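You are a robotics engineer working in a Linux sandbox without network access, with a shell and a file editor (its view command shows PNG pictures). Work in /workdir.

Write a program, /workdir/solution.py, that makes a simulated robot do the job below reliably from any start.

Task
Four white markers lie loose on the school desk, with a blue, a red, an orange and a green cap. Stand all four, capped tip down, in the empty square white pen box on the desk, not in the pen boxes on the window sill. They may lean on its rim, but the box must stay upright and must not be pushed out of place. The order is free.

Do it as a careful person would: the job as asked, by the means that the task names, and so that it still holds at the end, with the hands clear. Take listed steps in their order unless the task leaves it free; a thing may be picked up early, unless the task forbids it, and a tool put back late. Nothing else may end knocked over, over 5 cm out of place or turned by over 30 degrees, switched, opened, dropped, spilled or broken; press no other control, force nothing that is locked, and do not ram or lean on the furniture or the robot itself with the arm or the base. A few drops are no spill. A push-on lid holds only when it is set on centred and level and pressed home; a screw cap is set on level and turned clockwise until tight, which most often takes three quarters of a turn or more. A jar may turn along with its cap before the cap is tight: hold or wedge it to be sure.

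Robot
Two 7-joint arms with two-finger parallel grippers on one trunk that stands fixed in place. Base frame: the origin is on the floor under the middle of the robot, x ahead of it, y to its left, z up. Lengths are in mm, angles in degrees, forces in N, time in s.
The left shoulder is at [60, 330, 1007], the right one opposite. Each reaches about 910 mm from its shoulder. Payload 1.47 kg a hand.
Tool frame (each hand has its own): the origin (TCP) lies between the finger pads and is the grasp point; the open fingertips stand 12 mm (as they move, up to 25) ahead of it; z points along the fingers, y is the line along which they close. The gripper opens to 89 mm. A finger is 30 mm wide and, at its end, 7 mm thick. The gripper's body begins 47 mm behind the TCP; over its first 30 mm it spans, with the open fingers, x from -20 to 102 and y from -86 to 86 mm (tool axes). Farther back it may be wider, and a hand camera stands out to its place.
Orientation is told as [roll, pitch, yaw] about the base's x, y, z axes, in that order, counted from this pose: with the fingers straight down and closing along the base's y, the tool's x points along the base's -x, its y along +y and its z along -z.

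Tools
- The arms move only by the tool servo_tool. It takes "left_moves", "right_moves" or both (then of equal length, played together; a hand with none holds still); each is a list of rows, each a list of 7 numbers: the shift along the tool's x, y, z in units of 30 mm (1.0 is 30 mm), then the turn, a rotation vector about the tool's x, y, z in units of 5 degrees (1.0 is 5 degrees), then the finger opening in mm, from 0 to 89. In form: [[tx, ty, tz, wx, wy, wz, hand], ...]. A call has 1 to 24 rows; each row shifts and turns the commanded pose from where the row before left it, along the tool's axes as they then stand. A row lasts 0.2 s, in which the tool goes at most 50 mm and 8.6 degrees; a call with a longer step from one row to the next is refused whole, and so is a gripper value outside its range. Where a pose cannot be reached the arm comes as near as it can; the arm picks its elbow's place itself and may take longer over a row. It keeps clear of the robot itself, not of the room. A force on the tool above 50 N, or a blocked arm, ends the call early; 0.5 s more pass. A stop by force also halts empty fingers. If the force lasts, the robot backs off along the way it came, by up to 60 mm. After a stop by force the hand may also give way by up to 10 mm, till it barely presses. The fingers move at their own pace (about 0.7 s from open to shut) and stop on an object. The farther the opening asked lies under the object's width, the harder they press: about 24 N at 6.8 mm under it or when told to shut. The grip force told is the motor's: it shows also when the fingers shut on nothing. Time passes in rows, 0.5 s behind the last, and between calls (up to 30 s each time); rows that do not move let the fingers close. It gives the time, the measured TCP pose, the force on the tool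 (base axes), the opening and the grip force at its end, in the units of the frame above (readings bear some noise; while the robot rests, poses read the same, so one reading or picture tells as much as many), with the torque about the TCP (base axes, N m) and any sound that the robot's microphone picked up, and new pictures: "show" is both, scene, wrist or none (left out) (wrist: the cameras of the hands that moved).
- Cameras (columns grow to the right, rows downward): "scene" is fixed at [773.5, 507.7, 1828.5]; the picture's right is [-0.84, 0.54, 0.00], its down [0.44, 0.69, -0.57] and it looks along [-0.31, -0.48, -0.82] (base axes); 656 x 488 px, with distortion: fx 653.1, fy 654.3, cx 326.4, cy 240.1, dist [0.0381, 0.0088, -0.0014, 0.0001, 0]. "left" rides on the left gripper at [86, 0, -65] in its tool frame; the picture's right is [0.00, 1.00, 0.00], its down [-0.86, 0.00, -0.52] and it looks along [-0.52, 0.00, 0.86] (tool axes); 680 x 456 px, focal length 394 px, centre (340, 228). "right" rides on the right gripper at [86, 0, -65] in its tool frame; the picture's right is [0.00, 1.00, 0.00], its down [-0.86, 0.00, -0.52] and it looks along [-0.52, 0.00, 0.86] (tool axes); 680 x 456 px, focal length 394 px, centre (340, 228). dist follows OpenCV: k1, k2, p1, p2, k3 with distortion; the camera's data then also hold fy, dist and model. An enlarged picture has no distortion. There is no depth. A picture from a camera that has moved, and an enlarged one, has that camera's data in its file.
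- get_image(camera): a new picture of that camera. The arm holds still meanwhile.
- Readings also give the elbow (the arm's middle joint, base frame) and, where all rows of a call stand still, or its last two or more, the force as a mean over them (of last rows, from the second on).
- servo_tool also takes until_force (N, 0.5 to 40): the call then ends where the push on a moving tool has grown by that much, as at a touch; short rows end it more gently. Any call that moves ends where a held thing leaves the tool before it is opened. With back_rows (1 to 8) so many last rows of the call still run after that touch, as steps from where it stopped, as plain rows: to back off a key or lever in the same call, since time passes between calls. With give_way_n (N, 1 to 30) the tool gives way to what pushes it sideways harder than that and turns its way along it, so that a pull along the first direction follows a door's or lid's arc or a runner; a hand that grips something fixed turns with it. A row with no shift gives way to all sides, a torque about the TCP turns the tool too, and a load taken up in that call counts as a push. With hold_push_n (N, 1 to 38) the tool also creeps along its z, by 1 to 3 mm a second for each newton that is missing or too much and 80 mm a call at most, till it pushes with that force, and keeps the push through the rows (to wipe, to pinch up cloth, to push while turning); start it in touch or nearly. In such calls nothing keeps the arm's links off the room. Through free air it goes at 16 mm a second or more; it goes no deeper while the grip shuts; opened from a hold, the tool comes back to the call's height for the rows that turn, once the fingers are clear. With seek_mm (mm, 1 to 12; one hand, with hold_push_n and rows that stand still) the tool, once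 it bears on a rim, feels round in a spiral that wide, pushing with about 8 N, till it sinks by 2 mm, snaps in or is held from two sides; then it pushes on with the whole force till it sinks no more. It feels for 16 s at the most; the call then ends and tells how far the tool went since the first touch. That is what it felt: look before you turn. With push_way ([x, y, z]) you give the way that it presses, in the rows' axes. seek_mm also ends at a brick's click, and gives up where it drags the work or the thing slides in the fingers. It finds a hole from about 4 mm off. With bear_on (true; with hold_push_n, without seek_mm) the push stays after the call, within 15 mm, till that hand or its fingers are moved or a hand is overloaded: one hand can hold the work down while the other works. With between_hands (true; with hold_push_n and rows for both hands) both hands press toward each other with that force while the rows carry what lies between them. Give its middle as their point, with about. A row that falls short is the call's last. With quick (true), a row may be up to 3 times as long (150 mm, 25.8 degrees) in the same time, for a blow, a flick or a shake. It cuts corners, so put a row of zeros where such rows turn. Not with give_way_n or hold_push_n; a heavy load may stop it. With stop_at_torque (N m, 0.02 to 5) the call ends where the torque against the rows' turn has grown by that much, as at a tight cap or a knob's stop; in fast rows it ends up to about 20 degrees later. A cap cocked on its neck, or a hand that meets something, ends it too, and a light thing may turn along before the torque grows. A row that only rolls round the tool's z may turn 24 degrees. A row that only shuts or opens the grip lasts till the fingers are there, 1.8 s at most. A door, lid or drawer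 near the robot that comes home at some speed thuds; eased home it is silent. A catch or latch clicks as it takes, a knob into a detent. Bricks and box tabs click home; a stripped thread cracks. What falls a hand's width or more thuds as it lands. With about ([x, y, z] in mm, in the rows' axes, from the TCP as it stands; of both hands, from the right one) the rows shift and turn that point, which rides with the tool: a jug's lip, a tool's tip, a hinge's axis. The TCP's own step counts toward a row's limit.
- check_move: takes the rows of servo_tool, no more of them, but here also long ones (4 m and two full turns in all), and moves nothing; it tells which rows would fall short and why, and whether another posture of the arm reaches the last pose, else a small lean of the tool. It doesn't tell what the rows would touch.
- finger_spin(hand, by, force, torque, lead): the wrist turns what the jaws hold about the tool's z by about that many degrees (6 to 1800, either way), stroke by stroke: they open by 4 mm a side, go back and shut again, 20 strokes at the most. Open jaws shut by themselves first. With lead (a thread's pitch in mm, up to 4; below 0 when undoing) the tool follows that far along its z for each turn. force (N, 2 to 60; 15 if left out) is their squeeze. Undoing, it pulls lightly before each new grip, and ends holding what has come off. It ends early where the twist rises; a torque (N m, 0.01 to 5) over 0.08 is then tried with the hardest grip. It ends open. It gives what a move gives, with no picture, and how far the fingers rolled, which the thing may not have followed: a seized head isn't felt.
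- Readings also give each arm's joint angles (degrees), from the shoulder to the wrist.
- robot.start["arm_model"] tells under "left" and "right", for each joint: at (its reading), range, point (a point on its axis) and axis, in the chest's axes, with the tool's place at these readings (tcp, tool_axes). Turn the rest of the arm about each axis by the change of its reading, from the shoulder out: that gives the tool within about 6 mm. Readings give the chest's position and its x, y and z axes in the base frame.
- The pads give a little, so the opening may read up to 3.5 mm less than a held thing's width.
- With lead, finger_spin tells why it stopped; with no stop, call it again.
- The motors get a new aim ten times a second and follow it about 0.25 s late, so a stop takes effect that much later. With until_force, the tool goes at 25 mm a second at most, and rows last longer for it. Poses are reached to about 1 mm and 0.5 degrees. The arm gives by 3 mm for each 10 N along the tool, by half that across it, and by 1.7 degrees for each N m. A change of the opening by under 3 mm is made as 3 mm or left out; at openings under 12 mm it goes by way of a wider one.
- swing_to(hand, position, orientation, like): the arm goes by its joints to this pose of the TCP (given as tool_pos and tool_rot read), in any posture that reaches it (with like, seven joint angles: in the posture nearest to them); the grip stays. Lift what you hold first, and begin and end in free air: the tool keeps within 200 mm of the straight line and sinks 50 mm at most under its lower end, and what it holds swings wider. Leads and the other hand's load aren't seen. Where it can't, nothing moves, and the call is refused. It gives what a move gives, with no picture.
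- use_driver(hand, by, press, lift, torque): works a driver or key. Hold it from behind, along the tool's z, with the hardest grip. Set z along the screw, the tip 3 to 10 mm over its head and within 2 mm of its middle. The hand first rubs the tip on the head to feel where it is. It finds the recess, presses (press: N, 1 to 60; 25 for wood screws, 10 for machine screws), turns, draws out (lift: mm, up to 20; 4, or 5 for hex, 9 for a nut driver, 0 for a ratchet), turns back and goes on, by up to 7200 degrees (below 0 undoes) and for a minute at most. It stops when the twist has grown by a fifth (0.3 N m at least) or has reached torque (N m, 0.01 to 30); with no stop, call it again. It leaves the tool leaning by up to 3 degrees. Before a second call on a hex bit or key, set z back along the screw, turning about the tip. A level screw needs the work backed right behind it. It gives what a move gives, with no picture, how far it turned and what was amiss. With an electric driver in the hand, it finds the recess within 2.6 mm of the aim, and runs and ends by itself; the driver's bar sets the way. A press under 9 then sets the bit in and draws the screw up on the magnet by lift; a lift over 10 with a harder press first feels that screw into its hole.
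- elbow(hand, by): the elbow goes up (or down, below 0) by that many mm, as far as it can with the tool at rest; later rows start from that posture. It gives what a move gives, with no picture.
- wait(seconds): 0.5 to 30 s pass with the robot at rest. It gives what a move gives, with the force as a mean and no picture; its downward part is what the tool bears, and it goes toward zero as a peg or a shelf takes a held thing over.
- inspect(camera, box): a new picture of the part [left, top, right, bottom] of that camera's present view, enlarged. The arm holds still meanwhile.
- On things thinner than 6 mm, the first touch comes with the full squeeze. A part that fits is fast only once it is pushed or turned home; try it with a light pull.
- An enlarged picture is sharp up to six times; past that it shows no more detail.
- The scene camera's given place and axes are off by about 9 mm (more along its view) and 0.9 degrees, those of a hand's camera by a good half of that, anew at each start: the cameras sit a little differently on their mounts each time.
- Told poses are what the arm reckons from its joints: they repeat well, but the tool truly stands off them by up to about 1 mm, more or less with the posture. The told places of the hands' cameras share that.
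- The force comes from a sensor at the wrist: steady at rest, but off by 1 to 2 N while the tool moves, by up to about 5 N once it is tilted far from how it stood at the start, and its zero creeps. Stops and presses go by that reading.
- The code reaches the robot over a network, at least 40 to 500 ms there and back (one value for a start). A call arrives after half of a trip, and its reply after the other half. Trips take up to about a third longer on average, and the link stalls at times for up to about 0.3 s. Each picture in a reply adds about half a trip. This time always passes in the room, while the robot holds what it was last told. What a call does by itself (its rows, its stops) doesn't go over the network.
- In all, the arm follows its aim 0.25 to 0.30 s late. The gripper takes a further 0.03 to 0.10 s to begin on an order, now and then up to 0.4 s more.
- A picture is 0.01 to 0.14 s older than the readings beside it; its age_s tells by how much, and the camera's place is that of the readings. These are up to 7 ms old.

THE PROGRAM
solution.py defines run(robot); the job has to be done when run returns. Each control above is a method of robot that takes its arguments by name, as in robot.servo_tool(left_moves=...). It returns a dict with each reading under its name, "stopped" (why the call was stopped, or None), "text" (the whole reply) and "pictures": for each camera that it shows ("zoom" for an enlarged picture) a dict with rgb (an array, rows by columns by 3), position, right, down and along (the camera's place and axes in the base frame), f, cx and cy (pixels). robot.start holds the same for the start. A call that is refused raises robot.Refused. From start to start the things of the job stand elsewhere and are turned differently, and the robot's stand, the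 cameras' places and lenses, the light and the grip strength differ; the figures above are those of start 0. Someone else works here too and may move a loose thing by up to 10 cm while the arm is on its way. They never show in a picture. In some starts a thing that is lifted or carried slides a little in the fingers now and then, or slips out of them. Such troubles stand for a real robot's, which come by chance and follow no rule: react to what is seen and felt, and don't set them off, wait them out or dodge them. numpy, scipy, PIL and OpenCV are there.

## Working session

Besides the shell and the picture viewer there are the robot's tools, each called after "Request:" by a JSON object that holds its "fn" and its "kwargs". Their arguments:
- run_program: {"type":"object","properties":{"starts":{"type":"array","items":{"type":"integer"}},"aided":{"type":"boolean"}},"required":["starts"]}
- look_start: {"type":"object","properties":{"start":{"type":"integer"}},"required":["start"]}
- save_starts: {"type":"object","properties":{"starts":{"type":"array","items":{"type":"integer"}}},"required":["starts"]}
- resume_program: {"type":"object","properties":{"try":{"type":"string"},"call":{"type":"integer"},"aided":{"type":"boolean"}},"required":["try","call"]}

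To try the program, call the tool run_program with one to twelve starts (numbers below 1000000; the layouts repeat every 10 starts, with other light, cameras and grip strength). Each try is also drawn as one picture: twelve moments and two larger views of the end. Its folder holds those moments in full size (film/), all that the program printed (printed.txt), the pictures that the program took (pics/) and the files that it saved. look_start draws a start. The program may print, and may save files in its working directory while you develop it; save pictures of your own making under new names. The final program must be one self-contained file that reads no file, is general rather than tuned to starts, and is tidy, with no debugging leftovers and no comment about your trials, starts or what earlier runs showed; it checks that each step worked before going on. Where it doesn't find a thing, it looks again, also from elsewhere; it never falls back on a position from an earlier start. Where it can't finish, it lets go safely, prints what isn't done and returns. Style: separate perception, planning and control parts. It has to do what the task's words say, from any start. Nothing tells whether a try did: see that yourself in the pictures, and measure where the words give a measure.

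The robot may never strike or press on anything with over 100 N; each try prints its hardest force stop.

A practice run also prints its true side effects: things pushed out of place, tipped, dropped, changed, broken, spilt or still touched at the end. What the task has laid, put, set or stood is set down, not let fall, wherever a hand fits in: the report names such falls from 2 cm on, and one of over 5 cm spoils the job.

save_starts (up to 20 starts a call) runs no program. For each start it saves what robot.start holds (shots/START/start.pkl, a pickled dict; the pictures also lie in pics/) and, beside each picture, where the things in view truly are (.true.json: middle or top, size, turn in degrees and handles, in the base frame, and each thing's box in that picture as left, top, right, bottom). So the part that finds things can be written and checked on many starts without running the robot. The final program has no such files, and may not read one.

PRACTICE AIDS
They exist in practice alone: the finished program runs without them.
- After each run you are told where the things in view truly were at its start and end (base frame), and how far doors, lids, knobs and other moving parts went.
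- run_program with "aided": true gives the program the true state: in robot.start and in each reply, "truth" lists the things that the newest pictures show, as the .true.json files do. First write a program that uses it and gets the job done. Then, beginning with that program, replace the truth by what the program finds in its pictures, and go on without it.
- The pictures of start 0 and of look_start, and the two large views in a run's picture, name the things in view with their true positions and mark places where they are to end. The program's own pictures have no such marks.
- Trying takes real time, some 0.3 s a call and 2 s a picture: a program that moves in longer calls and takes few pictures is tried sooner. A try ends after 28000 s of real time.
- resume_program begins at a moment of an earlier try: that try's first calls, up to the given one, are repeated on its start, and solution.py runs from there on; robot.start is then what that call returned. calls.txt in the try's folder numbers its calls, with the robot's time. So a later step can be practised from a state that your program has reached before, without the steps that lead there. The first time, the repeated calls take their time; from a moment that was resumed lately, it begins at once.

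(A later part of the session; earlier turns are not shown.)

```bash
cd /workdir; cat src/c_plan.py
```

```text
# ======================================================================================
# Planning
# ======================================================================================

GRIP = 9.0                 # from the marker's tail to the middle of the pads
FINGER_GAP = 2.5           # left between the fingertips and the desk
PICK_OPENING, FREE_OPENING, WIDE_OPENING = 36.0, 26.0, 89.0
NEAR = 25.0                # over the grasp, where the fingertips are still clear of the marker
CARRY_HEIGHT = 155.0       # of the tip: over the box and the markers in it
ENOUGH, AMPLE = 5.0, 14.0  # an arm's reserve along a path, see ArmModel.follow

# Places in the box as [tip x, y, tail x, y], for a box that turns a side or a corner to the robot.
# All lean away from the robot and the far ones come first, which leaves room for the fingers.
SIDE_ON_SLOTS = np.array([[5, 15, 28, 25], [5, -15, 28, -25], [-19, -13, 4, -26], [-19, 13, 4, 26],
                          [2, 0, 28, 0], [-20, 0, 4, 0]], float)
CORNER_ON_SLOTS = np.array([[11, -11, 27, -27], [3, 21, 29, 24], [-21, -3, -24, -29], [-3, 3, 16, -16],
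                            [-16, 16, 2, -2]], float)


def fill(path, step, angle_step):
    """The path with poses put in between, so that no step is longer than these."""
    return [path[0]] + [pose for a, b in zip(path, path[1:]) for pose in a.way_to(b, step, angle_step)]


class Obstacles:
    """The desk, and the things on it as balls [x, y, z, radius]."""

    def __init__(self, balls, desk):
        self.balls, self.desk = balls, desk

    def clearance(self, path, opening, held=()):
        """How near the hand and the markers supposed in it come to anything along a path."""
        blocks = hand_blocks(opening)
        body = block_corners(blocks[FINGER_BLOCKS:]).reshape(-1, 3)
        least = 50.0
        for pose in fill(path, 12, 8):
            least = min(least, pose.to_base(body)[:, 2].min() - self.desk - 5)
            points = pose.to_local(self.balls[:, :3])
            outside = np.maximum(np.maximum(blocks[:, :1] - points, points - blocks[:, 1:]), 0)
            gaps = [np.sqrt((outside ** 2).sum(-1).min(0))]
            for marker in held:
                along = np.clip((points - marker.tip) @ marker.axis, 4, MARKER_LENGTH - 4)
                gaps.append(np.linalg.norm(points - marker.at(along), axis=1) - MARKER_RADIUS)
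            least = min(least, (np.array(gaps) - self.balls[:, 3]).min())
        return least


def obstacles_in(scene, but):
    """The box and all markers but one."""
    box = scene.box.pose
    markers = [marker for colour, marker in scene.lying.items() if colour != but]
    markers += [marker.to_base(box) for marker in scene.standing]
    wall = grid([BOX_HALF - 1], np.linspace(1 - BOX_HALF, BOX_HALF - 1, 8), np.linspace(9, BOX_HEIGHT - 1, 10))
    balls = [np.c_[box.to_base(wall @ turn(UP, yaw)), np.ones(len(wall))] for yaw in (0, 90, 180, 270)]
    stations = np.linspace(6, MARKER_LENGTH - 6, 16)
    balls += [np.c_[marker.at(stations), np.full(len(stations), MARKER_RADIUS)] for marker in markers]
    return Obstacles(np.concatenate(balls), scene.desk)


class ArmModel:
    """One arm's kinematics, for many postures (rows of joint angles) at once."""

    def __init__(self, hand, model, chest):
        self.side, self.chest = SIDE[hand], chest
        self.at = np.array(model["at"])
        self.low, self.high = np.array(model["range"]).T
        self.points, self.axes = chest.to_base(np.array(model["point"])), unit(model["axis"]) @ chest.axes.T
        self.tool = Pose(chest.to_base(np.array(model["tcp"])), chest.axes @ np.array(model["tool_axes"]).T)
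        self.seeds = grid(np.arange(-165, 166, 30), [-35, 35], np.arange(-160, 161, 40), [110], [0], [90], [-90, 90])

    def ready(self, axes):
        """A pose high up and near the body, where the arm is free to change its posture."""
        return Pose(self.chest.to_base(np.array([400.0, 240.0 * self.side, 60.0])), axes)

    def forward(self, postures):
        """The tool's places and axes, and the joints' points and axes."""
        turns, shifts = np.tile(np.eye(3), (len(postures), 1, 1)), np.zeros((len(postures), 3))
        points, axes = [], []
        for point, axis, angles in zip(self.points, self.axes, (postures - self.at).T):
            points.append(turns @ point + shifts)
            axes.append(turns @ axis)
            turns = turns @ Rotation.from_rotvec(np.outer(angles, axis), degrees=True).as_matrix()
            shifts = points[-1] - turns @ point
        return turns @ self.tool.place + shifts, turns @ self.tool.axes, np.stack(points, 1), np.stack(axes, 1)

    def solve(self, postures, pose, rounds):
        """Take the tool toward a pose with the least joint motion. Gives postures, misses, joint points."""
        for left in range(rounds, -1, -1):
            places, turns, points, axes = self.forward(postures)
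            errors = np.c_[(pose.place - places) / 300,
                           Rotation.from_matrix(pose.axes @ turns.transpose(0, 2, 1)).as_rotvec()]
            if not left:
                return postures, 300 * np.linalg.norm(errors, axis=1), points
            effect = np.concatenate([np.cross(axes, places[:, None] - points) / 300, axes], -1)
            weights = np.linalg.solve(effect.transpose(0, 2, 1) @ effect + 1e-3 * np.eye(6), errors[..., None])
            change = np.degrees(effect @ weights)[..., 0]
            change *= np.minimum(1, 20 / (np.abs(change).max(1, keepdims=True) + 1e-9))
            postures = np.clip(postures + change, self.low, self.high)

    def postures(self, pose):
        """Various postures that reach a pose with the elbow up."""
        postures, misses, points = self.solve(self.seeds, pose, 20)
        postures = postures[(misses < 1) & (self.chest.to_local(points[:, 3])[:, 2] > 100)]
        return postures[np.unique(postures // 10, axis=0, return_index=True)[1]]

    def follow(self, postures, path):
        """The postures at a path's end, and each one's least reserve on the way.

        The reserve, roughly in degrees, runs out at a joint's limit, out of reach, where the
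        joints would have to race, and where the elbow or wrist comes low or crosses the body.
        """
        reserves = np.full(len(postures), 30.0)
        for pose in fill(path, 40, 10)[1:]:
            if not (reserves > 0).any():
                break
            before = postures
            postures, misses, points = self.solve(postures, pose, 3)
            elbow, wrist = self.chest.to_local(points[:, 3]), points[:, 5]
            reserves = np.min([reserves, np.minimum(postures - self.low, self.high - postures).min(1),
                               30 - 15 * misses, 40 - np.abs(postures - before).max(1),
                               elbow[:, 2] / 4, (elbow[:, 1] * self.side - 150) / 4,
                               (wrist[:, 2] - pose.place[2] + 50) / 2], axis=0)
        return postures, reserves

    def best_start(self, path):
        """The best posture at the ready pose from which to follow a path, and its reserve."""
        ready = self.ready(path[0].axes)
        postures = self.postures(ready)
        reserves = self.follow(postures, [ready, *path])[1]
        return (postures[reserves.argmax()], reserves.max()) if len(postures) else (None, 0.0)


# ---- Poses to look from ----

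def camera_pose(eye, target, down):
    """The tool pose that puts the hand's camera at `eye`, looking at `target`."""
    along = unit(target - eye)
    right = unit(np.cross(down, along))
    axes = np.column_stack([right, np.cross(along, right), along]) @ CAMERA_AXES.T
    return Pose(eye - axes @ CAMERA_PLACE, axes)


def survey_poses(model, wider):
    """Views of the space ahead of the robot; the wider ones take in its sides and far end."""
    side, middle = model.side, model.chest.to_base(np.array([620.0, 0.0, -290.0]))
    if wider:
        return [camera_pose(middle + [-200, 270 * side, 400], middle + [-40, 270 * side, 0], heading(0)),
                camera_pose(middle + [-120, 120 * side, 400], middle + [200, 100 * side, 0], heading(0))]
    return [camera_pose(middle + [-170, 110 * side, 400], middle, heading(0)),
            camera_pose(middle + [-70, 30 * side, 380], middle, heading(65 * side))]


def watching_pose(model, box, other_path=()):
    """A pose from which a hand sees the box from its own side, clear of the other hand's path."""
    def clearance(pose):
        corners = pose.to_base(block_corners(hand_blocks(WIDE_OPENING)).reshape(-1, 3))
        balls = np.c_[corners, np.zeros(len(corners))]
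        return Obstacles(balls, box.foot[2] - 100).clearance(other_path, PICK_OPENING) if other_path else 50.0

    poses = [camera_pose(box.foot + heading(bearing * model.side) * distance + UP * height, box.foot + UP * 120,
                         heading(down * model.side))
             for distance, height in ((265, 290), (340, 320)) for bearing in (120, 105, 135) for down in (20, 50)]
    for pose in sorted(poses, key=lambda pose: -min(clearance(pose), 45.0)):
        if model.best_start([pose])[1] > ENOUGH:
            return pose
    return None


# ---- Grasping, carrying and inserting ----

def tool_for(held, marker, toward):
    """The tool pose that puts the held marker onto `marker`, the fingers pointing about `toward`."""
    def frame(axis, ahead):
        ahead = unit(ahead - axis * (ahead @ axis))
        return np.column_stack([ahead, np.cross(axis, ahead), axis])

    axes = frame(marker.axis, toward) @ frame(held.axis, np.cross([0, 1, 0], held.axis)).T
    return Pose(marker.tip - axes @ held.tip, axes)


def grasp_of(grip, pitch):
    """How a lying marker sits in a hand that is pitched so and reaches just short of the desk."""
    reach = (MARKER_RADIUS - FINGER_GAP - 15 * abs(np.sin(np.radians(pitch)))) / np.cos(np.radians(pitch))
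    tips, axes = in_hand(np.array([[grip, 0, fingertip_ahead(2 * MARKER_RADIUS) - reach, pitch]]))
    return Marker(tips[0], axes[0])


def descent(held, marker):
    """Poses from which the whole marker is seen, just over it, and around it."""
    grasp = tool_for(held, marker, -UP)
    hover = marker.at(95.0) - grasp.axes @ (CAMERA_PLACE + 270 * CAMERA_AXES[:, 2])
    hover[2] = max(hover[2], grasp.place[2] + 130)
    return [Pose(hover, grasp.axes), grasp.shifted(UP * NEAR), grasp]


@dataclass
class Carry:
    """A way to a goal pose: up, then tilting and spinning with the tip at one height, then on.

    The marker's point at `pivot` goes straight. The spans tell during which parts of the way the
    marker tilts and spins.
    """
    goal: Pose
    height: float
    pivot: float
    spans: tuple
    long_way: bool

    def way(self, held, start):
        change = self.goal.axes @ start.axes.T
        tilt = turn_between(change.T @ UP, UP)
        spin = yaw_of((change @ tilt.T)[:, 0])
        spin -= np.copysign(360, spin) * self.long_way
        tilt, point = Rotation.from_matrix(tilt).as_rotvec(), held.at(self.pivot)
        way = []
        for t in np.linspace(0, 1, int(np.hypot(spin, np.degrees(np.linalg.norm(tilt))) / 5) + 2):
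            axes = (turn(UP, spin * ramp(t, *self.spans[1]))
                    @ Rotation.from_rotvec(tilt * ramp(t, *self.spans[0])).as_matrix() @ start.axes)
            place = (1 - t) * start.to_base(point) + t * self.goal.to_base(point) - axes @ point
            way.append(Pose(np.r_[place[:2], self.height - (axes @ held.tip)[2]], axes))
        return way + [self.goal]


TOGETHER, TILT_FIRST, SPIN_FIRST = ((0, 1), (0, 1)), ((0, 0.7), (0.3, 1)), ((0.3, 1), (0, 0.7))


@dataclass
class Insertion:
    """Tool poses that stand a held marker in the box, and the marker as it will stand there."""
    over: Pose
    entered: Pose
    leaning: Pose
    seated: Pose
    marker: Marker

    @property
    def path(self):
        return [self.over, self.entered, self.leaning, self.seated]


def insertion(box, held, slot, bearing):
    """The marker enters upright near the middle, and leans toward its slot on the way down."""
    tips, axes = standing(slot[None])
    marker = Marker(tips[0], axes[0])

    def tool(tip, axis):
        return tool_for(held, Marker(np.array(tip), axis).to_base(box.pose), heading(bearing))

    return Insertion(tool([*0.6 * slot[:2], CARRY_HEIGHT], UP), tool([*0.6 * slot[:2], 72], UP),
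                     tool(marker.tip + 16 * UP, marker.axis), tool(marker.tip, marker.axis), marker)


def retreat(pose):
    """Back off a released marker along the fingers, then up."""
    back = -pose.axes[:, 2]
    return [pose.shifted(30 * back + 8 * UP), pose.shifted(60 * back + 110 * UP)]


def choose_slot(scene, hand, held, colour, refused=()):
    """The first slot that has room, else the roomiest, and the hand's bearings for it, best first."""
    slots, ahead = SIDE_ON_SLOTS, scene.box.yaw
    if abs(ahead) > 22.5:
        slots, ahead = CORNER_ON_SLOTS * np.tile([1, np.sign(ahead)], 2), ahead - np.copysign(45, ahead)
    bearings = sorted(SIDE[hand] * np.array([20, 10, -3, -16, -30]), key=lambda bearing: abs(bearing - ahead / 2))
    obstacles, best = obstacles_in(scene, colour), None
    for slot in (slot for slot in slots if tuple(slot) not in refused):
        ways = [insertion(scene.box, held, slot, bearing) for bearing in bearings]
        room = np.array([obstacles.clearance([*way.path[:3], way.seated.shifted(7 * UP)], FREE_OPENING, [held])
                         for way in ways]).clip(max=0.5)
        if best is None or room.max() > best[0]:
            best = room.max(), slot, [bearing for bearing, r in zip(bearings, room) if r == room.max()]
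        if best[0] == 0.5:
            break
    return best[1:]


@dataclass
class Plan:
    """How to take a marker to the box, or to a place on the desk where it is easier to take."""
    colour: str
    hand: str
    held: Marker
    posture: np.ndarray
    descent: list
    carry: Carry
    onward: list
    merit: float

    @property
    def path(self):
        return self.descent + self.carry.way(self.held, self.descent[-1]) + self.onward


def approaches(scene, models, colour, grasps):
    """Hands and grasps that can take a marker, with the postures before and after the descent."""
    marker, obstacles = scene.lying[colour], obstacles_in(scene, colour)
    hands = sorted(HANDS, key=lambda hand: -SIDE[hand] * (marker.middle - scene.box.foot)[1])
    for held in grasps:
        down = descent(held, marker)
        for hand in hands if obstacles.clearance(down, PICK_OPENING) > 3 else ():
            ready = models[hand].ready(down[0].axes)
            starts = models[hand].postures(ready)
            ends, reserves = models[hand].follow(starts, [ready, *down])
            good = reserves > ENOUGH
            if good.any():
                yield hand, held, down, starts[good], ends[good], reserves[good]


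def is_clear(carry, obstacles, held, start):
    """Whether a carry touches nothing, even if the marker should droop in the fingers."""
    pads, droop = held.at(MARKER_LENGTH - GRIP), turn([0, 1, 0], -35)
    drooped = Marker(pads + droop @ (held.tip - pads), droop @ held.axis)
    way = carry.way(held, start)
    return (obstacles.clearance(way[2:], 2 * MARKER_RADIUS, [held, drooped]) > 4
            and obstacles.clearance(way[:3], 2 * MARKER_RADIUS, [held]) > 1)


def plans_to_box(scene, models, colour):
    """Plans that tip the marker upright over the spot where it lay, low ones first."""
    marker, obstacles = scene.lying[colour], obstacles_in(scene, colour)
    grasps = [grasp_of(GRIP, 0), grasp_of(GRIP + 4, 0), grasp_of(GRIP + 4, -8)]
    options = [(*option, *choose_slot(scene, option[0], option[1], colour))
               for option in itertools.islice(approaches(scene, models, colour, grasps), 2)]
    for (height, cost), long_way, spans in itertools.product(
            ((25, 0), (45, 3), (CARRY_HEIGHT, 8)), (False, True), (TILT_FIRST, TOGETHER, SPIN_FIRST)):
        for hand, held, down, starts, ends, reserves, slot, bearings in options:
            for bearing in bearings[:3]:
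                if long_way and abs(wrap(bearing - yaw_of(marker.axis))) < 100:
                    continue
                carries = (Carry(tool_for(held, Marker(marker.at(spot) + (CARRY_HEIGHT - MARKER_RADIUS) * UP, UP),
                                          heading(bearing)), scene.desk + height, pivot, spans, long_way)
                           for spot, pivot in ((110, 0), (110, 110), (85, 0), (85, 85), (60, 0), (60, 60), (35, 35)))
                carry = next((carry for carry in carries if is_clear(carry, obstacles, held, down[-1])), None)
                if carry:
                    into = insertion(scene.box, held, slot, bearing)
                    onward = into.path + retreat(into.seated)
                    left = np.minimum(reserves, models[hand].follow(ends, [down[-1], *carry.way(held, down[-1]), *onward])[1])
                    if left.max() > ENOUGH:
                        yield Plan(colour, hand, held, starts[left.argmax()], down, carry, onward, left.max() - cost)


def by_merit(plans):
    """Plans of ample merit as they come; the others once enough have gathered, the best first."""
    waiting = []
    for plan in plans:
        waiting = sorted([*waiting, plan], key=lambda plan: plan.merit)
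        if plan.merit > AMPLE or len(waiting) >= 8:
            yield waiting.pop()
    yield from reversed(waiting)
```

```bash
cd /workdir; cat src/d_ctrl.py; cat dev/wrap.py
```

```text
# ======================================================================================
# Control
# ======================================================================================

TOUCH = 3.5    # N
ATTEMPTS = 16  # at fetching a marker, for all four together


class Trouble(Exception):
    """A step did not work."""


class Arms:
    """The robot's two hands: their moves along paths of poses, their fingers and their cameras."""

    def __init__(self, robot):
        self.robot, self.readings = robot, robot.start
        chest = Pose(np.array(robot.start["chest position"]), np.array(robot.start["chest axes"]).T)
        self.models = {hand: ArmModel(hand, robot.start["arm_model"][hand], chest) for hand in HANDS}
        self.cameras = {hand: Camera() for hand in HANDS}
        self.openings = dict.fromkeys(HANDS, WIDE_OPENING)

    def pose(self, hand):
        turned = Rotation.from_euler("xyz", self.readings[f"{hand}_tool_rot"], degrees=True)
        return Pose(np.array(self.readings[f"{hand}_tool_pos"]), turned.as_matrix() @ TOOL_DOWN)

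    def gap(self, hand):
        return self.readings[f"{hand}_finger_gap"]

    def holds(self, hand):
        return self.openings[hand] == 0 and self.gap(hand) > MARKER_RADIUS

    def view(self, hand, reply=None):
        picture = (reply or self.robot.get_image(camera=hand))["pictures"][hand]
        return View(picture, self.cameras[hand], [(self.pose(h), self.gap(h)) for h in HANDS])

    def reserve(self, hand, path):
        """The arm's reserve along a path from where it is now."""
        posture = np.array([self.readings[f"{hand}_joint angles"]])
        return self.models[hand].follow(posture, [self.pose(hand), *path])[1][0]

    def reaches(self, hand, path):
        """Whether the robot itself finds a path in reach."""
        picks = np.unique(np.r_[np.linspace(0, len(path) - 1, 24).round().astype(int)])
        rows = self._rows(hand, [self.pose(hand), *[path[i] for i in picks]])
        return "fall short" not in self.robot.check_move(**{f"{hand}_moves": rows})["text"]

    def _rows(self, hand, path):
        return [[*(a.to_local(b.place) / 30).tolist(),
                 *(Rotation.from_matrix(a.axes.T @ b.axes).as_rotvec(degrees=True) / 5).tolist(),
                 self.openings[hand]] for a, b in zip(path, path[1:])]

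    def _servo(self, hand, path, **guard):
        """Run a path of short steps. Gives the reason if it was stopped."""
        rows = self._rows(hand, path)
        for first in range(0, len(rows), 24):
            self.readings = self.robot.servo_tool(**{f"{hand}_moves": rows[first:first + 24]}, **guard)
            if self.openings[hand] == 0 and not self.holds(hand):
                raise Trouble("the marker is no longer between the fingers")
            if self.readings["stopped"]:
                return self.readings["stopped"]
        return None

    def move(self, hand, path, step=40.0, exactly=True):
        stopped = self._servo(hand, fill([self.pose(hand), *path], step, 8))
        distance, angle = self.pose(hand).apart(path[-1])
        if exactly and (distance > 8 or angle > 4):
            raise Trouble(f"the {hand} hand did not get where it should: {stopped or 'out of reach'}")

    def feel(self, hand, goal, step):
        """Go toward a pose until the hand meets something. Tells whether it did.

        A stop far from the goal may be the sensor's noise, so it counts when it comes again.
        """
        for _ in range(6):
            before = self.pose(hand)
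            if not self._servo(hand, fill([before, goal], step, 2), until_force=TOUCH):
                return False
            if self.pose(hand).apart(before)[0] < 3 or self.pose(hand).apart(goal)[0] < 16 and step < 4:
                break
        return True

    def set_fingers(self, hand, opening):
        self.openings[hand] = opening
        self._servo(hand, [self.pose(hand)] * 3)

    def park(self, hand):
        """Lift the empty hand clear of the desk and draw it back toward the body."""
        here, model = self.pose(hand), self.models[hand]
        ready = model.ready(turn_between(here.axes[:, 2], -UP) @ here.axes)
        if here.apart(ready)[0] > 10:
            self.openings[hand] = max(self.openings[hand], FREE_OPENING)
            raised = here.shifted(UP * max(0.0, ready.place[2] - 140 - here.place[2]))
            self.move(hand, [raised, ready], exactly=False)

    def get_ready(self, hand, path, posture=None):
        """Take a posture at the ready pose from which to follow a path. Tells whether it worked."""
        self.park(hand)
        self.openings[hand] = WIDE_OPENING
        ready = self.models[hand].ready(path[0].axes)
        if self.reserve(hand, [ready, *path]) > AMPLE and self.reaches(hand, [ready, *path]):
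            self.move(hand, [ready])
            return True
        if posture is None:
            posture = self.models[hand].best_start(path)[0]
        angles = Rotation.from_matrix(ready.axes @ TOOL_DOWN).as_euler("xyz", degrees=True)
        try:
            self.readings = self.robot.swing_to(hand=hand, position=ready.place.tolist(),
                                                orientation=angles.tolist(), like=posture.tolist())
        except self.robot.Refused:
            return False
        return self.reaches(hand, path)

    def views_from(self, hand, poses):
        """Pictures from those of the poses that the hand gets to."""
        views = []
        if self.get_ready(hand, poses):
            for pose in poses:
                self.move(hand, [pose], exactly=False)
                views.append(self.view(hand))
        return views


class Job:
    """The steps of the job, each checked before the next."""

    def __init__(self, robot):
        self.arms = Arms(robot)
        self.scene, self.plan = None, None
        self.to_do = list(COLOURS)

    # ---- Looking ----

    def survey(self, wider):
        views = []
        for hand in HANDS:
            self.arms.park(OTHER[hand])
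            views += self.arms.views_from(hand, survey_poses(self.arms.models[hand], wider))
        self.arms.park(HANDS[-1])
        return views

    def watch(self, hand, other_path=()):
        """Bring a hand to where it sees the box."""
        pose = watching_pose(self.arms.models[hand], self.scene.box, other_path)
        if pose is None:
            raise Trouble(f"the {hand} hand cannot reach a view of the box")
        distance, angle = self.arms.pose(hand).apart(pose)
        if distance > 20 or angle > 5:
            if not self.arms.get_ready(hand, [pose]):
                raise Trouble(f"the {hand} hand cannot reach a view of the box")
            self.arms.move(hand, [pose])

    def box_views(self):
        """The box as seen from both sides."""
        for hand in HANDS:
            self.watch(hand)
        return [self.arms.view(hand) for hand in HANDS]

    def look_round(self):
        """Find the desk's height, the markers and the box, and learn the cameras on the way."""
        arms = self.arms
        views = [arms.view(hand, arms.robot.start) for hand in HANDS]
        for wider in (False, True):
            views += self.survey(wider)
            self.scene = read_scene(arms.cameras.values(), views)
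            if self.scene:
                views += self.box_views()
                self.scene = read_scene(arms.cameras.values(), views) or self.scene
                if len(self.scene.lying) == len(COLOURS):
                    return
        if self.scene is None:
            raise Trouble("the markers and the pen box were not found")

    def locate_box(self, views):
        old = self.scene.box
        box = find_box(views, old.foot, 130)
        if box is None:
            raise Trouble("the pen box is not to be seen")
        self.scene.box = Box(box.foot, old.yaw + wrap(box.yaw - old.yaw, 90))

    def look_again(self):
        """After trouble: where are the box and the markers that are still to do?"""
        scene, views = self.scene, []
        for wider in (False, True):
            views += self.survey(wider)
            found = {colour: find_lying_marker(views, colour, scene.desk) for colour in self.to_do}
            scene.lying = {colour: marker for colour, marker in found.items() if marker}
            if len(scene.lying) == len(self.to_do):
                break
        self.locate_box(views)

    # ---- Handling a marker ----

    def prepare(self):
        """Choose the next marker and a plan for it, and get both hands ready."""
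        scene, arms = self.scene, self.arms
        colours = sorted(scene.lying, key=lambda colour: np.linalg.norm(scene.lying[colour].middle - scene.box.foot))
        for colour in colours:
            for plan in itertools.islice(by_merit(plans_to_box(scene, arms.models, colour)), 4):
                if arms.get_ready(plan.hand, plan.path, plan.posture):
                    self.watch(OTHER[plan.hand], plan.path)
                    return plan
        raise Trouble("no marker can be taken where it lies")

    def grasp(self, plan):
        """Go down to the marker, making sure on the way that it still lies there, and take hold."""
        scene, arms, hand, colour = self.scene, self.arms, plan.hand, plan.colour

        def seen_near(expected, tolerance):
            marker, match = fit_lying_marker([arms.view(hand)], colour, expected)
            if match < MARKER_SEEN or marker.apart(expected) > tolerance:
                raise Trouble(f"the {colour} marker does not lie where it was seen")
            return marker

        arms.openings[hand] = PICK_OPENING
        arms.move(hand, plan.descent[:1])
        box = scene.box
        self.locate_box([arms.view(OTHER[hand])])
        if np.linalg.norm(scene.box.foot - box.foot) > 8:
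            raise Trouble("the pen box does not stand where it was seen")
        marker = seen_near(scene.lying[colour], 8)
        _, near, grasp = descent(plan.held, marker)
        arms.move(hand, [near], step=25)
        seen_near(marker, 6)
        arms.feel(hand, grasp.shifted(4 * UP), 6) or arms.feel(hand, grasp.shifted(-10 * UP), 2.5)
        if abs(arms.pose(hand).place[2] + FINGER_GAP - grasp.place[2]) > 5:
            raise Trouble(f"the fingers did not meet the desk beside the {colour} marker")
        arms.move(hand, [arms.pose(hand).shifted((FINGER_GAP + 0.5) * UP)])
        try:
            arms.set_fingers(hand, 0.0)
            if abs(arms.gap(hand) - 2 * MARKER_RADIUS) > 4:
                raise Trouble(f"the fingers did not close on the {colour} marker alone")
            seen_near(plan.held.to_base(arms.pose(hand)), 7)
        except Trouble:
            arms.set_fingers(hand, PICK_OPENING)
            raise

    def aim(self, plan, refused):
        """Look at the held marker and the box, and correct until it hangs upright over a slot."""
        scene, arms, hand = self.scene, self.arms, plan.hand
        for _ in range(5):
            views = [arms.view(OTHER[hand]), arms.view(hand)]
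            self.locate_box(views[:1])
            held, match = fit_held_marker(views, plan.colour, arms.pose(hand), GRIP)
            if match < MARKER_SEEN:
                raise Trouble(f"the {plan.colour} marker is not to be seen in the hand")
            slot, bearings = choose_slot(scene, hand, held, plan.colour, refused)
            present = yaw_of(arms.pose(hand).axes[:, 1]) - 90
            ways = (insertion(scene.box, held, slot, bearing)
                    for bearing in sorted(bearings, key=lambda bearing: abs(bearing - present)))
            into = next((way for way in ways if arms.reserve(hand, way.path) > 0), None)
            if into is None:
                raise Trouble("the box is out of reach as the marker is held")
            if held.to_base(arms.pose(hand)).apart(held.to_base(into.over)) < 12:
                return slot, into
            arms.move(hand, [into.over], step=20)
        raise Trouble(f"the {plan.colour} marker does not come to rest over the box")

    def insert(self, plan):
        """Lower the marker until it stands on the box's floor, let go and draw back."""
        arms, hand, refused = self.arms, plan.hand, []
        for _ in range(3):
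            slot, into = self.aim(plan, refused)
            arms.move(hand, [into.over])
            touched = (arms.feel(hand, into.entered, 8) or arms.feel(hand, into.leaning, 8)
                       or arms.feel(hand, into.seated.shifted(-12 * UP), 2.5))
            if touched and arms.pose(hand).place[2] < into.seated.place[2] + 12:
                arms.set_fingers(hand, FREE_OPENING)
                arms.move(hand, retreat(arms.pose(hand)), step=20)
                return into.marker
            here = arms.pose(hand)
            arms.move(hand, [here.shifted(UP * (into.over.place[2] - here.place[2])), into.over], step=15)
            refused.append(tuple(slot))
        raise Trouble(f"the {plan.colour} marker did not go down to the box's floor")

    def put_back(self, plan):
        """Carry the held marker back the way it came and set it down where it lay."""
        arms, hand, grasp = self.arms, plan.hand, plan.descent[-1]
        way = plan.carry.way(plan.held, grasp)
        nearest = min(range(len(way)), key=lambda i: arms.pose(hand).apart(way[i])[0])
        arms.move(hand, way[nearest::-1], step=25, exactly=False)
        arms.feel(hand, grasp.shifted(-10 * UP), 2.5)
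        arms.set_fingers(hand, PICK_OPENING)

    def next_marker(self):
        scene, arms = self.scene, self.arms
        plan = self.plan = self.prepare()
        self.grasp(plan)
        arms.move(plan.hand, plan.carry.way(plan.held, arms.pose(plan.hand)) + plan.onward[:1], step=30)
        marker = self.insert(plan)
        views = self.box_views()
        self.locate_box(views)
        DEBUG("standing", [(m.at(129.).round().tolist()[:2], round(q, 2)) for m, q in find_standing_markers(views, scene.box)])
        scene.standing.append(marker)
        del scene.lying[plan.colour]
        self.to_do.remove(plan.colour)

    def let_go(self):
        """Set down what is held and draw both hands back."""
        if self.plan and self.arms.holds(self.plan.hand):
            try:
                self.put_back(self.plan)
            except Trouble as trouble:
                print(f"While putting a marker back: {trouble}.")
        for hand in HANDS:
            self.arms.park(hand)

    def run(self):
        self.look_round()
        for _ in range(ATTEMPTS):
            if not self.scene.lying:
                break
            try:
                self.next_marker()
            except Trouble as trouble:
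                print(f"Looking again: {trouble}.")
                self.let_go()
                self.look_again()


def run(robot):
    job = Job(robot)
    try:
        job.run()
    except (Trouble, robot.Refused) as trouble:
        print(f"Giving up: {trouble}.")
    job.let_go()
    if job.to_do:
        print(f"Not done: the {', '.join(job.to_do)} marker(s) are not known to stand in the pen box.")
    else:
        print("All four markers stand cap down in the pen box.")


# ---- dev wrapper ----
import pickle, builtins, time, traceback
_T = open('trace.txt', 'w'); _LOG = []; _R = {}
def DEBUG(*a): builtins.print(*a, file=_T, flush=True)
def print(*a): DEBUG('PRINT', *a); builtins.print(f"[{_R['last'].get('time_s')}]", *a)
class _Robot:
    def __init__(s, r): s._r = r; s.start = r.start; s.Refused = r.Refused; _R['last'] = r.start; s.n = 0; _LOG.append(('start', {}, r.start, r.start, []))
    def __getattr__(s, name):
        def call(**k):
            st = [f.name for f in traceback.extract_stack()[:-1]]; st = st[len(st) - st[::-1].index('run'):]
            try: r = getattr(s._r, name)(**k)
            except s.Refused as e: DEBUG('REFUSED', name, e); raise
            s.n += 1
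            if 'time_s' in r: _R['last'] = r
            _LOG.append((name, k, r, _R['last'], st))
            h = k.get('hand') or k.get('camera') or ('left' if 'left_moves' in k else 'right')
            t = f"{s.n} {'/'.join(x for x in st if not x.startswith(('_', '<')))} {name[:5]} {h}"
            if name == 'check_move': t += ' ' + r['text'][:200]
            elif h + '_tool_pos' in r:
                t += f" t{r['time_s']} p{r[h+'_tool_pos']} r{r[h+'_tool_rot']} q{[round(a) for a in r[h+'_joint angles']]} g{r[h+'_finger_gap']} F{r[h+'_ft_force']} {(r['stopped'] or '')[:70]}"
            DEBUG(t); return r
        return call
_run = run
def run(robot):
    try: _run(_Robot(robot))
    finally: pickle.dump(_LOG, open('log.pkl', 'wb'))
```

```bash
cd /workdir; ls runs runs/007_start0; cat runs/007_start0/printed.txt; cut -c1-210 runs/007_start0/trace.txt | sed -n 1,140p
```

```text
runs:
002_start0
003_start0
004_start1
004_start13
004_start2
004_start3
004_start4
004_start5
004_start6
004_start7
004_start8
004_start9
007_start0
007_start4

runs/007_start0:
calls.txt
film
film.png
log.pkl
pics
printed.txt
solution.py
trace.txt
[120.5] Looking again: the blue marker does not lie where it was seen.
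[173.3] Looking again: the blue marker does not lie where it was seen.
[219.6] Looking again: the blue marker does not lie where it was seen.
[326.6] Looking again: the blue marker does not lie where it was seen.
[373.4] Looking again: the blue marker does not lie where it was seen.
[429.2] Looking again: the blue marker does not lie where it was seen.
[483.3] Looking again: the blue marker does not lie where it was seen.
[536.7] Looking again: the blue marker does not lie where it was seen.
[653.9] Looking again: the green marker does not lie where it was seen.
[691.4] Looking again: the green marker does not lie where it was seen.
[727.7] Looking again: the green marker does not lie where it was seen.
[764.4] Looking again: the green marker does not lie where it was seen.
[801.3] Looking again: the green marker does not lie where it was seen.
[824.3] Not done: the green marker(s) are not known to stand in the pen box.
1 look_round/survey/park/move servo right t1.0 p[399.3, -239.6, 1066.4] r[0.0, -0.1, 0.0] q[75, -38, -43, 123, -25, 87, -140] g88.8 F[0.1, 0.2, 0.0] 
2 look_round/survey/views_from/get_ready/park/move servo left t2.5 p[399.6, 240.0, 1066.9] r[0.0, 0.1, -0.1] q[61, -32, -35, 124, -17, 84, -148] g88.8 F[-0.3, -0.3, 0.2] 
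3 look_round/survey/views_from/get_ready swing left t7.0 p[399.8, 239.8, 1067.4] r[-15.6, 8.7, -2.5] q[-75, 72, 126, 117, -39, 104, -122] g88.8 F[0.6, -0.5, -0.7] 
4 look_round/survey/views_from/get_ready/reaches check left every row is in reach
5 look_round/survey/views_from/move servo left t8.8 p[525.9, 89.7, 1042.4] r[-15.1, 8.6, -2.1] q[-40, 61, 103, 89, -45, 94, -123] g88.8 F[0.7, -0.9, -0.7] 
6 look_round/survey/views_from/view get_i left
7 look_round/survey/views_from/move servo left t11.2 p[584.4, 58.2, 999.6] r[-13.3, 30.4, 58.1] q[-43, 64, 93, 95, -39, 68, -70] g88.8 F[1.3, -1.4, -1.4] 
8 look_round/survey/views_from/view get_i left
9 look_round/survey/park/move servo left t13.6 p[399.8, 240.1, 1066.1] r[-0.5, 0.2, 62.0] q[-85, 54, 130, 122, -39, 97, -64] g88.8 F[0.1, 0.1, 0.1] 
10 look_round/survey/views_from/get_ready/reaches check right every row is in reach
11 look_round/survey/views_from/get_ready/move servo right t15.0 p[400.3, -239.6, 1067.2] r[15.4, 8.5, 2.5] q[79, -42, -54, 120, -15, 87, -147] g88.8 F[-0.1, 0.2, -0.1] 
12 look_round/survey/views_from/move servo right t16.7 p[525.5, -90.8, 1042.8] r[15.5, 8.9, 2.1] q[139, -29, -103, 92, -11, 80, -145] g88.8 F[0.2, -0.3, 0.1] 
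13 look_round/survey/views_from/view get_i right
14 look_round/survey/views_from/move servo right t19.1 p[584.7, -58.2, 999.2] r[13.2, 30.4, -58.1] q[146, -31, -116, 97, 4, 58, -97] g88.8 F[0.0, -0.1, -0.4] 
15 look_round/survey/views_from/view get_i right
16 look_round/survey/park/move servo right t21.6 p[399.2, -239.0, 1066.3] r[0.4, 0.2, -61.8] q[131, 41, -135, 123, 28, 88, -131] g88.8 F[-0.3, -0.2, 0.1] 
17 look_round/box_views/watch/get_ready swing left t32.0 p[399.7, 239.6, 1066.8] r[-58.9, 12.2, 0.5] q[-85, -28, 54, 128, 63, 118, 148] g88.8 F[1.9, -1.7, -2.4] 
18 look_round/box_views/watch/get_ready/reaches check left every row is in reach
19 look_round/box_views/watch/move servo left t34.8 p[573.5, 168.4, 960.6] r[-59.0, 12.1, 0.7] q[-137, -35, 119, 104, 80, 103, 151] g88.8 F[1.6, -1.7, -2.4] 
20 look_round/box_views/watch/get_ready swing right t41.2 p[400.3, -240.1, 1067.4] r[59.1, 12.1, -0.7] q[88, 32, -123, 127, 65, 122, 146] g88.8 F[0.2, 0.1, -0.1] 
21 look_round/box_views/watch/get_ready/reaches check right every row is in reach
22 look_round/box_views/watch/move servo right t43.2 p[572.1, -183.4, 959.2] r[58.9, 12.4, -0.5] q[45, 40, -66, 103, 82, 108, 150] g88.8 F[0.0, -0.6, -0.5] 
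23 look_round/box_views/view get_i left
24 look_round/box_views/view get_i right
25 next_marker/prepare/get_ready/park/move servo left t53.6 p[400.2, 238.6, 1066.1] r[-0.4, 0.2, 7.8] q[-63, -51, 50, 121, 37, 96, 166] g88.8 F[0.2, -0.3, 0.1] 
26 next_marker/prepare/get_ready swing left t60.3 p[400.6, 239.6, 1066.7] r[0.0, 0.0, -11.0] q[-83, 55, 130, 121, -40, 99, -136] g88.8 F[0.5, -0.4, -0.3] 
27 next_marker/prepare/get_ready/reaches check left every row is in reach
28 next_marker/grasp/move servo left t62.9 p[484.1, 6.6, 893.6] r[0.1, 0.2, -11.0] q[-24, 45, 78, 105, -47, 71, -123] g35.6 F[0.5, -0.5, 0.2] 
29 next_marker/grasp/view get_i right
30 next_marker/grasp/seen_near/view get_i left
31 next_marker/grasp/move servo left t65.4 p[559.0, -8.3, 772.5] r[0.0, 0.0, -11.0] q[-10, 61, 61, 91, -58, 65, -126] g35.6 F[0.6, -0.4, 0.0] 
32 next_marker/grasp/seen_near/view get_i left
33 next_marker/grasp/feel servo left t67.2 p[559.0, -7.0, 751.5] r[0.0, 0.0, -11.0] q[-10, 62, 59, 91, -59, 63, -125] g35.6 F[0.0, -0.3, 0.2] 
34 next_marker/grasp/feel servo left t68.8 p[558.4, -7.9, 744.6] r[0.0, 0.0, -11.0] q[-9, 63, 59, 91, -59, 62, -125] g35.6 F[0.3, 0.2, 0.5] stopped in row 5 (left hand): the force on the tool changed by as much
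35 next_marker/grasp/move servo left t69.6 p[558.5, -7.5, 747.6] r[0.0, -0.1, -11.4] q[-9, 63, 59, 91, -59, 62, -125] g35.6 F[0.3, 0.0, 0.2] 
36 next_marker/grasp/set_fingers servo left t71.1 p[558.4, -7.6, 747.1] r[0.0, -0.1, -11.5] q[-9, 63, 59, 91, -59, 62, -125] g16.0 F[0.2, -0.4, -0.1] 
37 next_marker/grasp/seen_near/view get_i left
38 next_marker/move servo left t76.8 p[483.9, 5.6, 964.7] r[-104.8, -90.0, 101.9] q[-5, 16, 63, 143, -128, 84, -32] g16.0 F[2.6, -2.7, 1.6] 
39 next_marker/move servo left t79.4 p[610.7, 2.6, 991.8] r[-117.6, -90.0, 114.9] q[-9, 27, 56, 126, -141, 74, -41] g16.0 F[1.9, -3.1, 1.9] 
40 next_marker/insert/aim/view get_i right
41 next_marker/insert/aim/view get_i left
42 next_marker/insert/move servo left t81.1 p[610.9, 3.0, 990.4] r[173.5, -89.2, -176.7] q[-9, 28, 55, 126, -143, 75, -40] g16.0 F[2.4, -2.9, 2.1] 
43 next_marker/insert/feel servo left t85.0 p[610.5, 2.4, 907.4] r[-142.9, -89.4, 139.8] q[-2, 40, 48, 125, -150, 84, -36] g16.0 F[2.4, -3.3, 1.9] 
44 next_marker/insert/feel servo left t88.0 p[633.6, 19.1, 857.7] r[-28.5, -79.4, 25.1] q[-6, 44, 47, 121, -150, 73, -34] g16.0 F[2.4, -2.8, 2.1] 
45 next_marker/insert/feel servo left t90.2 p[632.8, 17.6, 843.8] r[-28.7, -79.5, 25.3] q[-5, 46, 46, 121, -151, 75, -34] g16.0 F[2.7, -2.5, 2.9] stopped in row 8 (left hand): the force on the tool changed by a
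46 next_marker/insert/set_fingers servo left t91.5 p[633.5, 18.4, 844.0] r[-28.7, -79.5, 25.3] q[-5, 46, 46, 121, -151, 74, -34] g26.0 F[2.5, -2.5, 2.0] 
47 next_marker/insert/move servo left t93.7 p[574.3, 22.3, 962.3] r[-28.1, -79.4, 25.1] q[-16, 20, 60, 132, -134, 64, -35] g26.0 F[2.1, -2.7, 1.8] 
48 next_marker/box_views/watch/get_ready/park/move servo left t97.8 p[401.5, 240.7, 1067.2] r[-0.1, 0.1, 1.6] q[25, -25, -8, 124, -3, 80, -160] g26.0 F[0.2, -0.5, 0.0] 
49 next_marker/box_views/watch/get_ready swing left t104.7 p[400.4, 240.0, 1067.1] r[-58.7, 12.2, 0.7] q[-84, -27, 53, 128, 62, 117, 149] g26.0 F[1.7, -2.0, -2.1] 
50 next_marker/box_views/watch/get_ready/reaches check left every row is in reach
51 next_marker/box_views/watch/move servo left t106.8 p[573.1, 166.3, 959.3] r[-59.1, 12.2, 0.3] q[-136, -36, 119, 103, 80, 103, 151] g88.8 F[1.6, -2.0, -1.9] 
52 next_marker/box_views/view get_i left
53 next_marker/box_views/view get_i right
standing [([32.0, 36.0], 0.62), ([-30.0, -21.0], 0.51), ([-29.0, 28.0], 0.49), ([-29.0, -29.0], 0.47), ([15.0, 7.0], 0.47), ([-17.0, -37.0], 0.46), ([-35.0, -7.0], 0.44)]
54 next_marker/prepare/get_ready/park/move servo left t110.7 p[399.8, 240.4, 1066.5] r[-0.4, -0.1, 7.7] q[-63, -51, 50, 122, 37, 96, 165] g88.8 F[0.4, -0.1, -0.2] 
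55 next_marker/prepare/get_ready swing left t115.4 p[400.3, 240.3, 1067.2] r[0.0, 0.2, 87.0] q[-77, 60, 129, 120, -44, 103, -34] g88.8 F[0.2, -0.3, -0.1] 
56 next_marker/prepare/get_ready/reaches check left every row is in reach
57 next_marker/grasp/move servo left t118.1 p[535.3, 63.3, 893.5] r[0.2, -0.2, 86.5] q[-32, 58, 86, 101, -59, 81, -28] g35.6 F[-0.1, -0.3, 0.0] 
58 next_marker/grasp/view get_i right
59 next_marker/grasp/seen_near/view get_i left
60 next_marker/grasp/move servo left t120.5 p[537.8, 140.6, 771.9] r[-0.1, 0.1, 87.0] q[-42, 64, 76, 113, -70, 68, -29] g36.0 F[0.5, -0.4, 0.1] 
61 next_marker/grasp/seen_near/view get_i left
PRINT Looking again: the blue marker does not lie where it was seen.
62 let_go/park/move servo left t123.6 p[399.3, 239.9, 1066.6] r[-0.4, 0.1, 87.0] q[-80, 58, 130, 121, -42, 101, -35] g35.6 F[0.3, -0.2, -0.1] 
63 let_go/park/move servo right t126.0 p[399.7, -239.8, 1067.8] r[0.0, -0.1, -7.6] q[109, 59, -130, 120, 43, 102, 159] g88.8 F[0.0, 0.2, 0.3] 
64 look_again/survey/views_from/get_ready/reaches check left every row is in reach
65 look_again/survey/views_from/get_ready/move servo left t129.2 p[400.1, 239.9, 1067.7] r[-15.6, 8.5, -2.2] q[-64, 84, 132, 115, -47, 114, -112] g88.8 F[0.6, -0.6, -0.8] 
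66 look_again/survey/views_from/move servo left t131.0 p[524.3, 89.2, 1041.9] r[-15.4, 8.6, -2.6] q[-35, 75, 114, 88, -58, 105, -116] g88.8 F[0.6, -0.5, -0.6] 
67 look_again/survey/views_from/view get_i left
68 look_again/survey/views_from/move servo left t133.6 p[585.0, 58.2, 998.9] r[-12.7, 30.2, 58.4] q[-39, 80, 106, 92, -58, 80, -61] g88.8 F[1.0, -0.8, -1.4] 
69 look_again/survey/views_from/view get_i left
70 look_again/survey/park/move servo left t136.2 p[398.9, 239.4, 1066.0] r[-0.3, 0.1, 62.2] q[-71, 68, 130, 120, -48, 109, -53] g88.8 F[0.5, -0.1, -0.1] 
71 look_again/survey/views_from/get_ready swing right t143.6 p[400.2, -240.3, 1067.6] r[15.6, 8.4, 2.2] q[-75, 72, 126, 117, -39, 103, -121] g88.8 F[-0.1, -0.4, -0.1] 
72 look_again/survey/views_from/get_ready/reaches check right every row is in reach
73 look_again/survey/views_from/move servo right t145.4 p[524.3, -89.0, 1040.9] r[15.3, 8.8, 2.4] q[-40, 61, 103, 90, -45, 94, -123] g88.8 F[0.0, -0.1, -0.1] 
74 look_again/survey/views_from/view get_i right
75 look_again/survey/views_from/move servo right t147.9 p[584.6, -58.4, 999.6] r[13.2, 30.2, -58.0] q[-43, 63, 93, 95, -39, 68, -70] g88.8 F[-0.2, -0.2, 0.1] 
76 look_again/survey/views_from/view get_i right
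77 look_again/survey/park/move servo right t150.4 p[399.4, -239.5, 1066.2] r[0.3, 0.3, -62.0] q[-85, 54, 130, 122, -38, 97, -64] g88.8 F[-0.4, -0.3, 0.0] 
78 next_marker/prepare/get_ready/reaches check left every row is in reach
79 next_marker/prepare/get_ready/move servo left t153.0 p[399.9, 240.2, 1067.4] r[0.1, 0.1, 86.8] q[-75, 63, 130, 120, -45, 105, -32] g88.8 F[0.3, -0.2, -0.1] 
80 next_marker/prepare/watch/get_ready swing right t159.5 p[399.7, -239.9, 1066.4] r[59.1, 12.4, -0.6] q[88, 32, -123, 127, 65, 122, 146] g88.8 F[-0.1, -0.2, 0.0] 
81 next_marker/prepare/watch/get_ready/reaches check right every row is in reach
82 next_marker/prepare/watch/move servo right t161.5 p[574.2, -183.2, 960.2] r[59.0, 12.0, -0.4] q[45, 40, -66, 102, 83, 108, 150] g88.8 F[0.0, -0.5, 0.0] 
83 next_marker/grasp/move servo left t163.9 p[536.2, 63.6, 893.0] r[0.2, 0.0, 87.4] q[-32, 61, 88, 101, -62, 83, -26] g35.6 F[0.4, -0.5, 0.2] 
84 next_marker/grasp/view get_i right
85 next_marker/grasp/seen_near/view get_i left
86 next_marker/grasp/move servo left t166.3 p[537.8, 139.5, 771.8] r[-0.1, 0.2, 86.9] q[-42, 67, 78, 113, -73, 70, -28] g35.6 F[0.4, 0.0, 0.0] 
87 next_marker/grasp/seen_near/view get_i left
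88 next_marker/grasp/feel servo left t168.0 p[539.1, 142.0, 751.7] r[-0.1, 0.2, 87.0] q[-42, 69, 76, 112, -75, 70, -28] g35.6 F[0.5, -0.2, 0.2] 
89 next_marker/grasp/feel servo left t169.7 p[539.3, 141.6, 744.5] r[0.3, -0.1, 87.0] q[-41, 70, 75, 112, -75, 69, -28] g35.6 F[0.1, -0.5, 0.7] stopped in row 5 (left hand): the force on the tool changed by as 
90 next_marker/grasp/move servo left t170.6 p[539.4, 141.4, 747.8] r[0.3, -0.1, 87.0] q[-41, 69, 75, 112, -75, 69, -28] g35.6 F[0.1, -0.4, -0.2] 
91 next_marker/grasp/set_fingers servo left t171.8 p[539.4, 141.4, 747.7] r[0.3, -0.1, 87.0] q[-41, 69, 75, 112, -75, 69, -28] g16.0 F[0.0, -0.5, -0.1] 
92 next_marker/grasp/seen_near/view get_i left
93 next_marker/grasp/set_fingers servo left t173.3 p[539.4, 141.4, 747.7] r[0.3, -0.1, 87.0] q[-41, 69, 75, 112, -75, 69, -28] g36.0 F[0.0, -0.5, 0.0] 
PRINT Looking again: the blue marker does not lie where it was seen.
94 let_go/park/move servo left t177.0 p[398.0, 239.4, 1066.8] r[-0.2, 0.0, 87.0] q[-78, 60, 130, 121, -43, 103, -34] g36.0 F[0.5, -0.5, -0.1] 
95 let_go/park/move servo right t179.4 p[399.9, -240.1, 1066.8] r[0.3, -0.2, -7.4] q[109, 59, -130, 121, 43, 102, 159] g88.8 F[-0.2, -0.5, -0.1] 
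96 look_again/survey/views_from/get_ready swing left t182.1 p[400.6, 239.3, 1067.1] r[-15.5, 8.6, -2.5] q[-74, 72, 126, 117, -39, 104, -121] g36.0 F[1.0, -0.4, -1.3] 
97 look_again/survey/views_from/get_ready/reaches check left every row is in reach
98 look_again/survey/views_from/move servo left t184.7 p[525.0, 90.9, 1042.4] r[-15.7, 8.5, -2.4] q[-40, 62, 104, 90, -45, 94, -123] g88.8 F[0.9, -0.4, -0.8] 
99 look_again/survey/views_from/view get_i left
100 look_again/survey/views_from/move servo left t187.9 p[585.0, 57.5, 999.1] r[-13.0, 29.9, 58.2] q[-43, 63, 93, 94, -39, 68, -70] g88.8 F[1.1, -1.3, -1.5] 
101 look_again/survey/views_from/view get_i left
102 look_again/survey/park/move servo left t190.3 p[399.2, 239.3, 1066.2] r[-0.2, 0.4, 61.8] q[-85, 54, 130, 121, -38, 97, -64] g88.8 F[0.2, -0.2, -0.2] 
103 look_again/survey/views_from/get_ready swing right t197.5 p[400.1, -240.3, 1067.3] r[15.5, 8.6, 2.3] q[-75, 72, 126, 117, -39, 104, -121] g88.8 F[-0.1, -0.3, 0.2] 
104 look_again/survey/views_from/get_ready/reaches check right every row is in reach
105 look_again/survey/views_from/move servo right t199.2 p[524.4, -89.4, 1042.2] r[15.4, 8.8, 2.3] q[-40, 61, 103, 90, -45, 94, -122] g88.8 F[0.2, -0.5, 0.1] 
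106 look_again/survey/views_from/view get_i right
107 look_again/survey/views_from/move servo right t201.7 p[585.5, -58.0, 999.5] r[13.5, 30.3, -58.0] q[-43, 64, 93, 95, -40, 68, -70] g88.8 F[-0.1, -0.7, 0.0] 
108 look_again/survey/views_from/view get_i right
109 look_again/survey/park/move servo right t204.1 p[398.7, -240.1, 1066.8] r[0.3, 0.0, -61.5] q[-85, 54, 130, 122, -39, 98, -64] g88.8 F[0.0, -0.7, 0.0] 
110 next_marker/prepare/get_ready swing left t206.7 p[399.7, 239.6, 1067.0] r[0.3, 0.1, 87.3] q[-77, 61, 129, 120, -44, 104, -33] g88.8 F[0.1, -0.5, -0.1] 
111 next_marker/prepare/get_ready/reaches check left every row is in reach
112 next_marker/prepare/watch/get_ready swing right t213.0 p[400.0, -239.5, 1067.1] r[59.0, 12.0, -0.6] q[89, 32, -123, 127, 65, 122, 146] g88.8 F[0.0, -0.1, 0.1] 
113 next_marker/prepare/watch/get_ready/reaches check right every row is in reach
114 next_marker/prepare/watch/move servo right t214.9 p[572.4, -184.5, 957.9] r[59.0, 12.4, -0.6] q[44, 40, -66, 103, 82, 108, 149] g88.8 F[0.0, -0.6, 0.2] 
115 next_marker/grasp/move servo left t217.2 p[536.4, 63.5, 893.6] r[0.0, -0.3, 87.3] q[-32, 58, 85, 101, -59, 81, -27] g35.6 F[0.0, -0.7, -0.3] 
116 next_marker/grasp/view get_i right
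117 next_marker/grasp/seen_near/view get_i left
118 next_marker/grasp/move servo left t219.6 p[537.2, 140.4, 772.3] r[0.0, 0.2, 87.1] q[-42, 64, 76, 113, -70, 68, -29] g35.6 F[0.1, -0.6, -0.2] 
119 next_marker/grasp/seen_near/view get_i left
PRINT Looking again: the blue marker does not lie where it was seen.
120 let_go/park/move servo left t222.6 p[399.9, 241.4, 1066.3] r[-0.1, 0.2, 87.2] q[-80, 59, 130, 121, -42, 101, -35] g35.6 F[0.4, -0.3, -0.5] 
121 let_go/park/move servo right t225.1 p[400.7, -240.9, 1067.6] r[0.4, 0.1, -7.9] q[108, 58, -130, 120, 43, 102, 159] g88.8 F[-0.4, -1.1, -0.1] 
122 look_again/survey/views_from/get_ready/reaches check left every row is in reach
123 look_again/survey/views_from/get_ready/move servo left t228.3 p[400.2, 240.4, 1067.7] r[-15.6, 8.2, -2.8] q[-64, 85, 132, 115, -48, 114, -112] g88.8 F[0.3, -0.4, -1.1] 
124 look_again/survey/views_from/move servo left t230.1 p[525.3, 88.7, 1041.5] r[-15.1, 9.0, -2.2] q[-35, 74, 114, 88, -57, 104, -116] g88.8 F[0.4, -1.1, -1.2] 
125 look_again/survey/views_from/view get_i left
126 look_again/survey/views_from/move servo left t232.5 p[585.0, 58.3, 1000.0] r[-13.2, 30.4, 58.4] q[-40, 81, 106, 93, -58, 80, -61] g88.8 F[1.1, -0.9, -1.3] 
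127 look_again/survey/views_from/view get_i left
128 look_again/survey/park/move servo left t235.1 p[399.9, 241.2, 1066.2] r[-0.6, -0.1, 62.0] q[-71, 68, 131, 120, -49, 110, -53] g88.8 F[0.8, 0.0, 0.0] 
129 look_again/survey/views_from/get_ready swing right t242.6 p[399.9, -240.1, 1067.2] r[15.6, 8.8, 2.4] q[-75, 72, 126, 117, -39, 104, -122] g88.8 F[-0.3, -0.1, 0.0] 
130 look_again/survey/views_from/get_ready/reaches check right every row is in reach
131 look_again/survey/views_from/move servo right t244.4 p[525.9, -90.5, 1042.6] r[15.4, 8.5, 2.5] q[-40, 61, 103, 90, -45, 94, -123] g88.8 F[-0.3, -0.4, 0.3] 
132 look_again/survey/views_from/view get_i right
133 look_again/survey/views_from/move servo right t246.8 p[584.7, -58.1, 999.8] r[13.0, 30.1, -58.6] q[-43, 63, 93, 95, -39, 68, -70] g88.8 F[-0.2, -0.3, 0.0] 
134 look_again/survey/views_from/view get_i right
135 look_again/survey/park/move servo right t249.3 p[399.2, -240.1, 1065.3] r[0.6, 0.2, -62.1] q[-85, 54, 130, 122, -39, 97, -64] g88.8 F[-0.4, -0.2, 0.2] 
136 next_marker/prepare/get_ready/reaches check right every row is in reach
```

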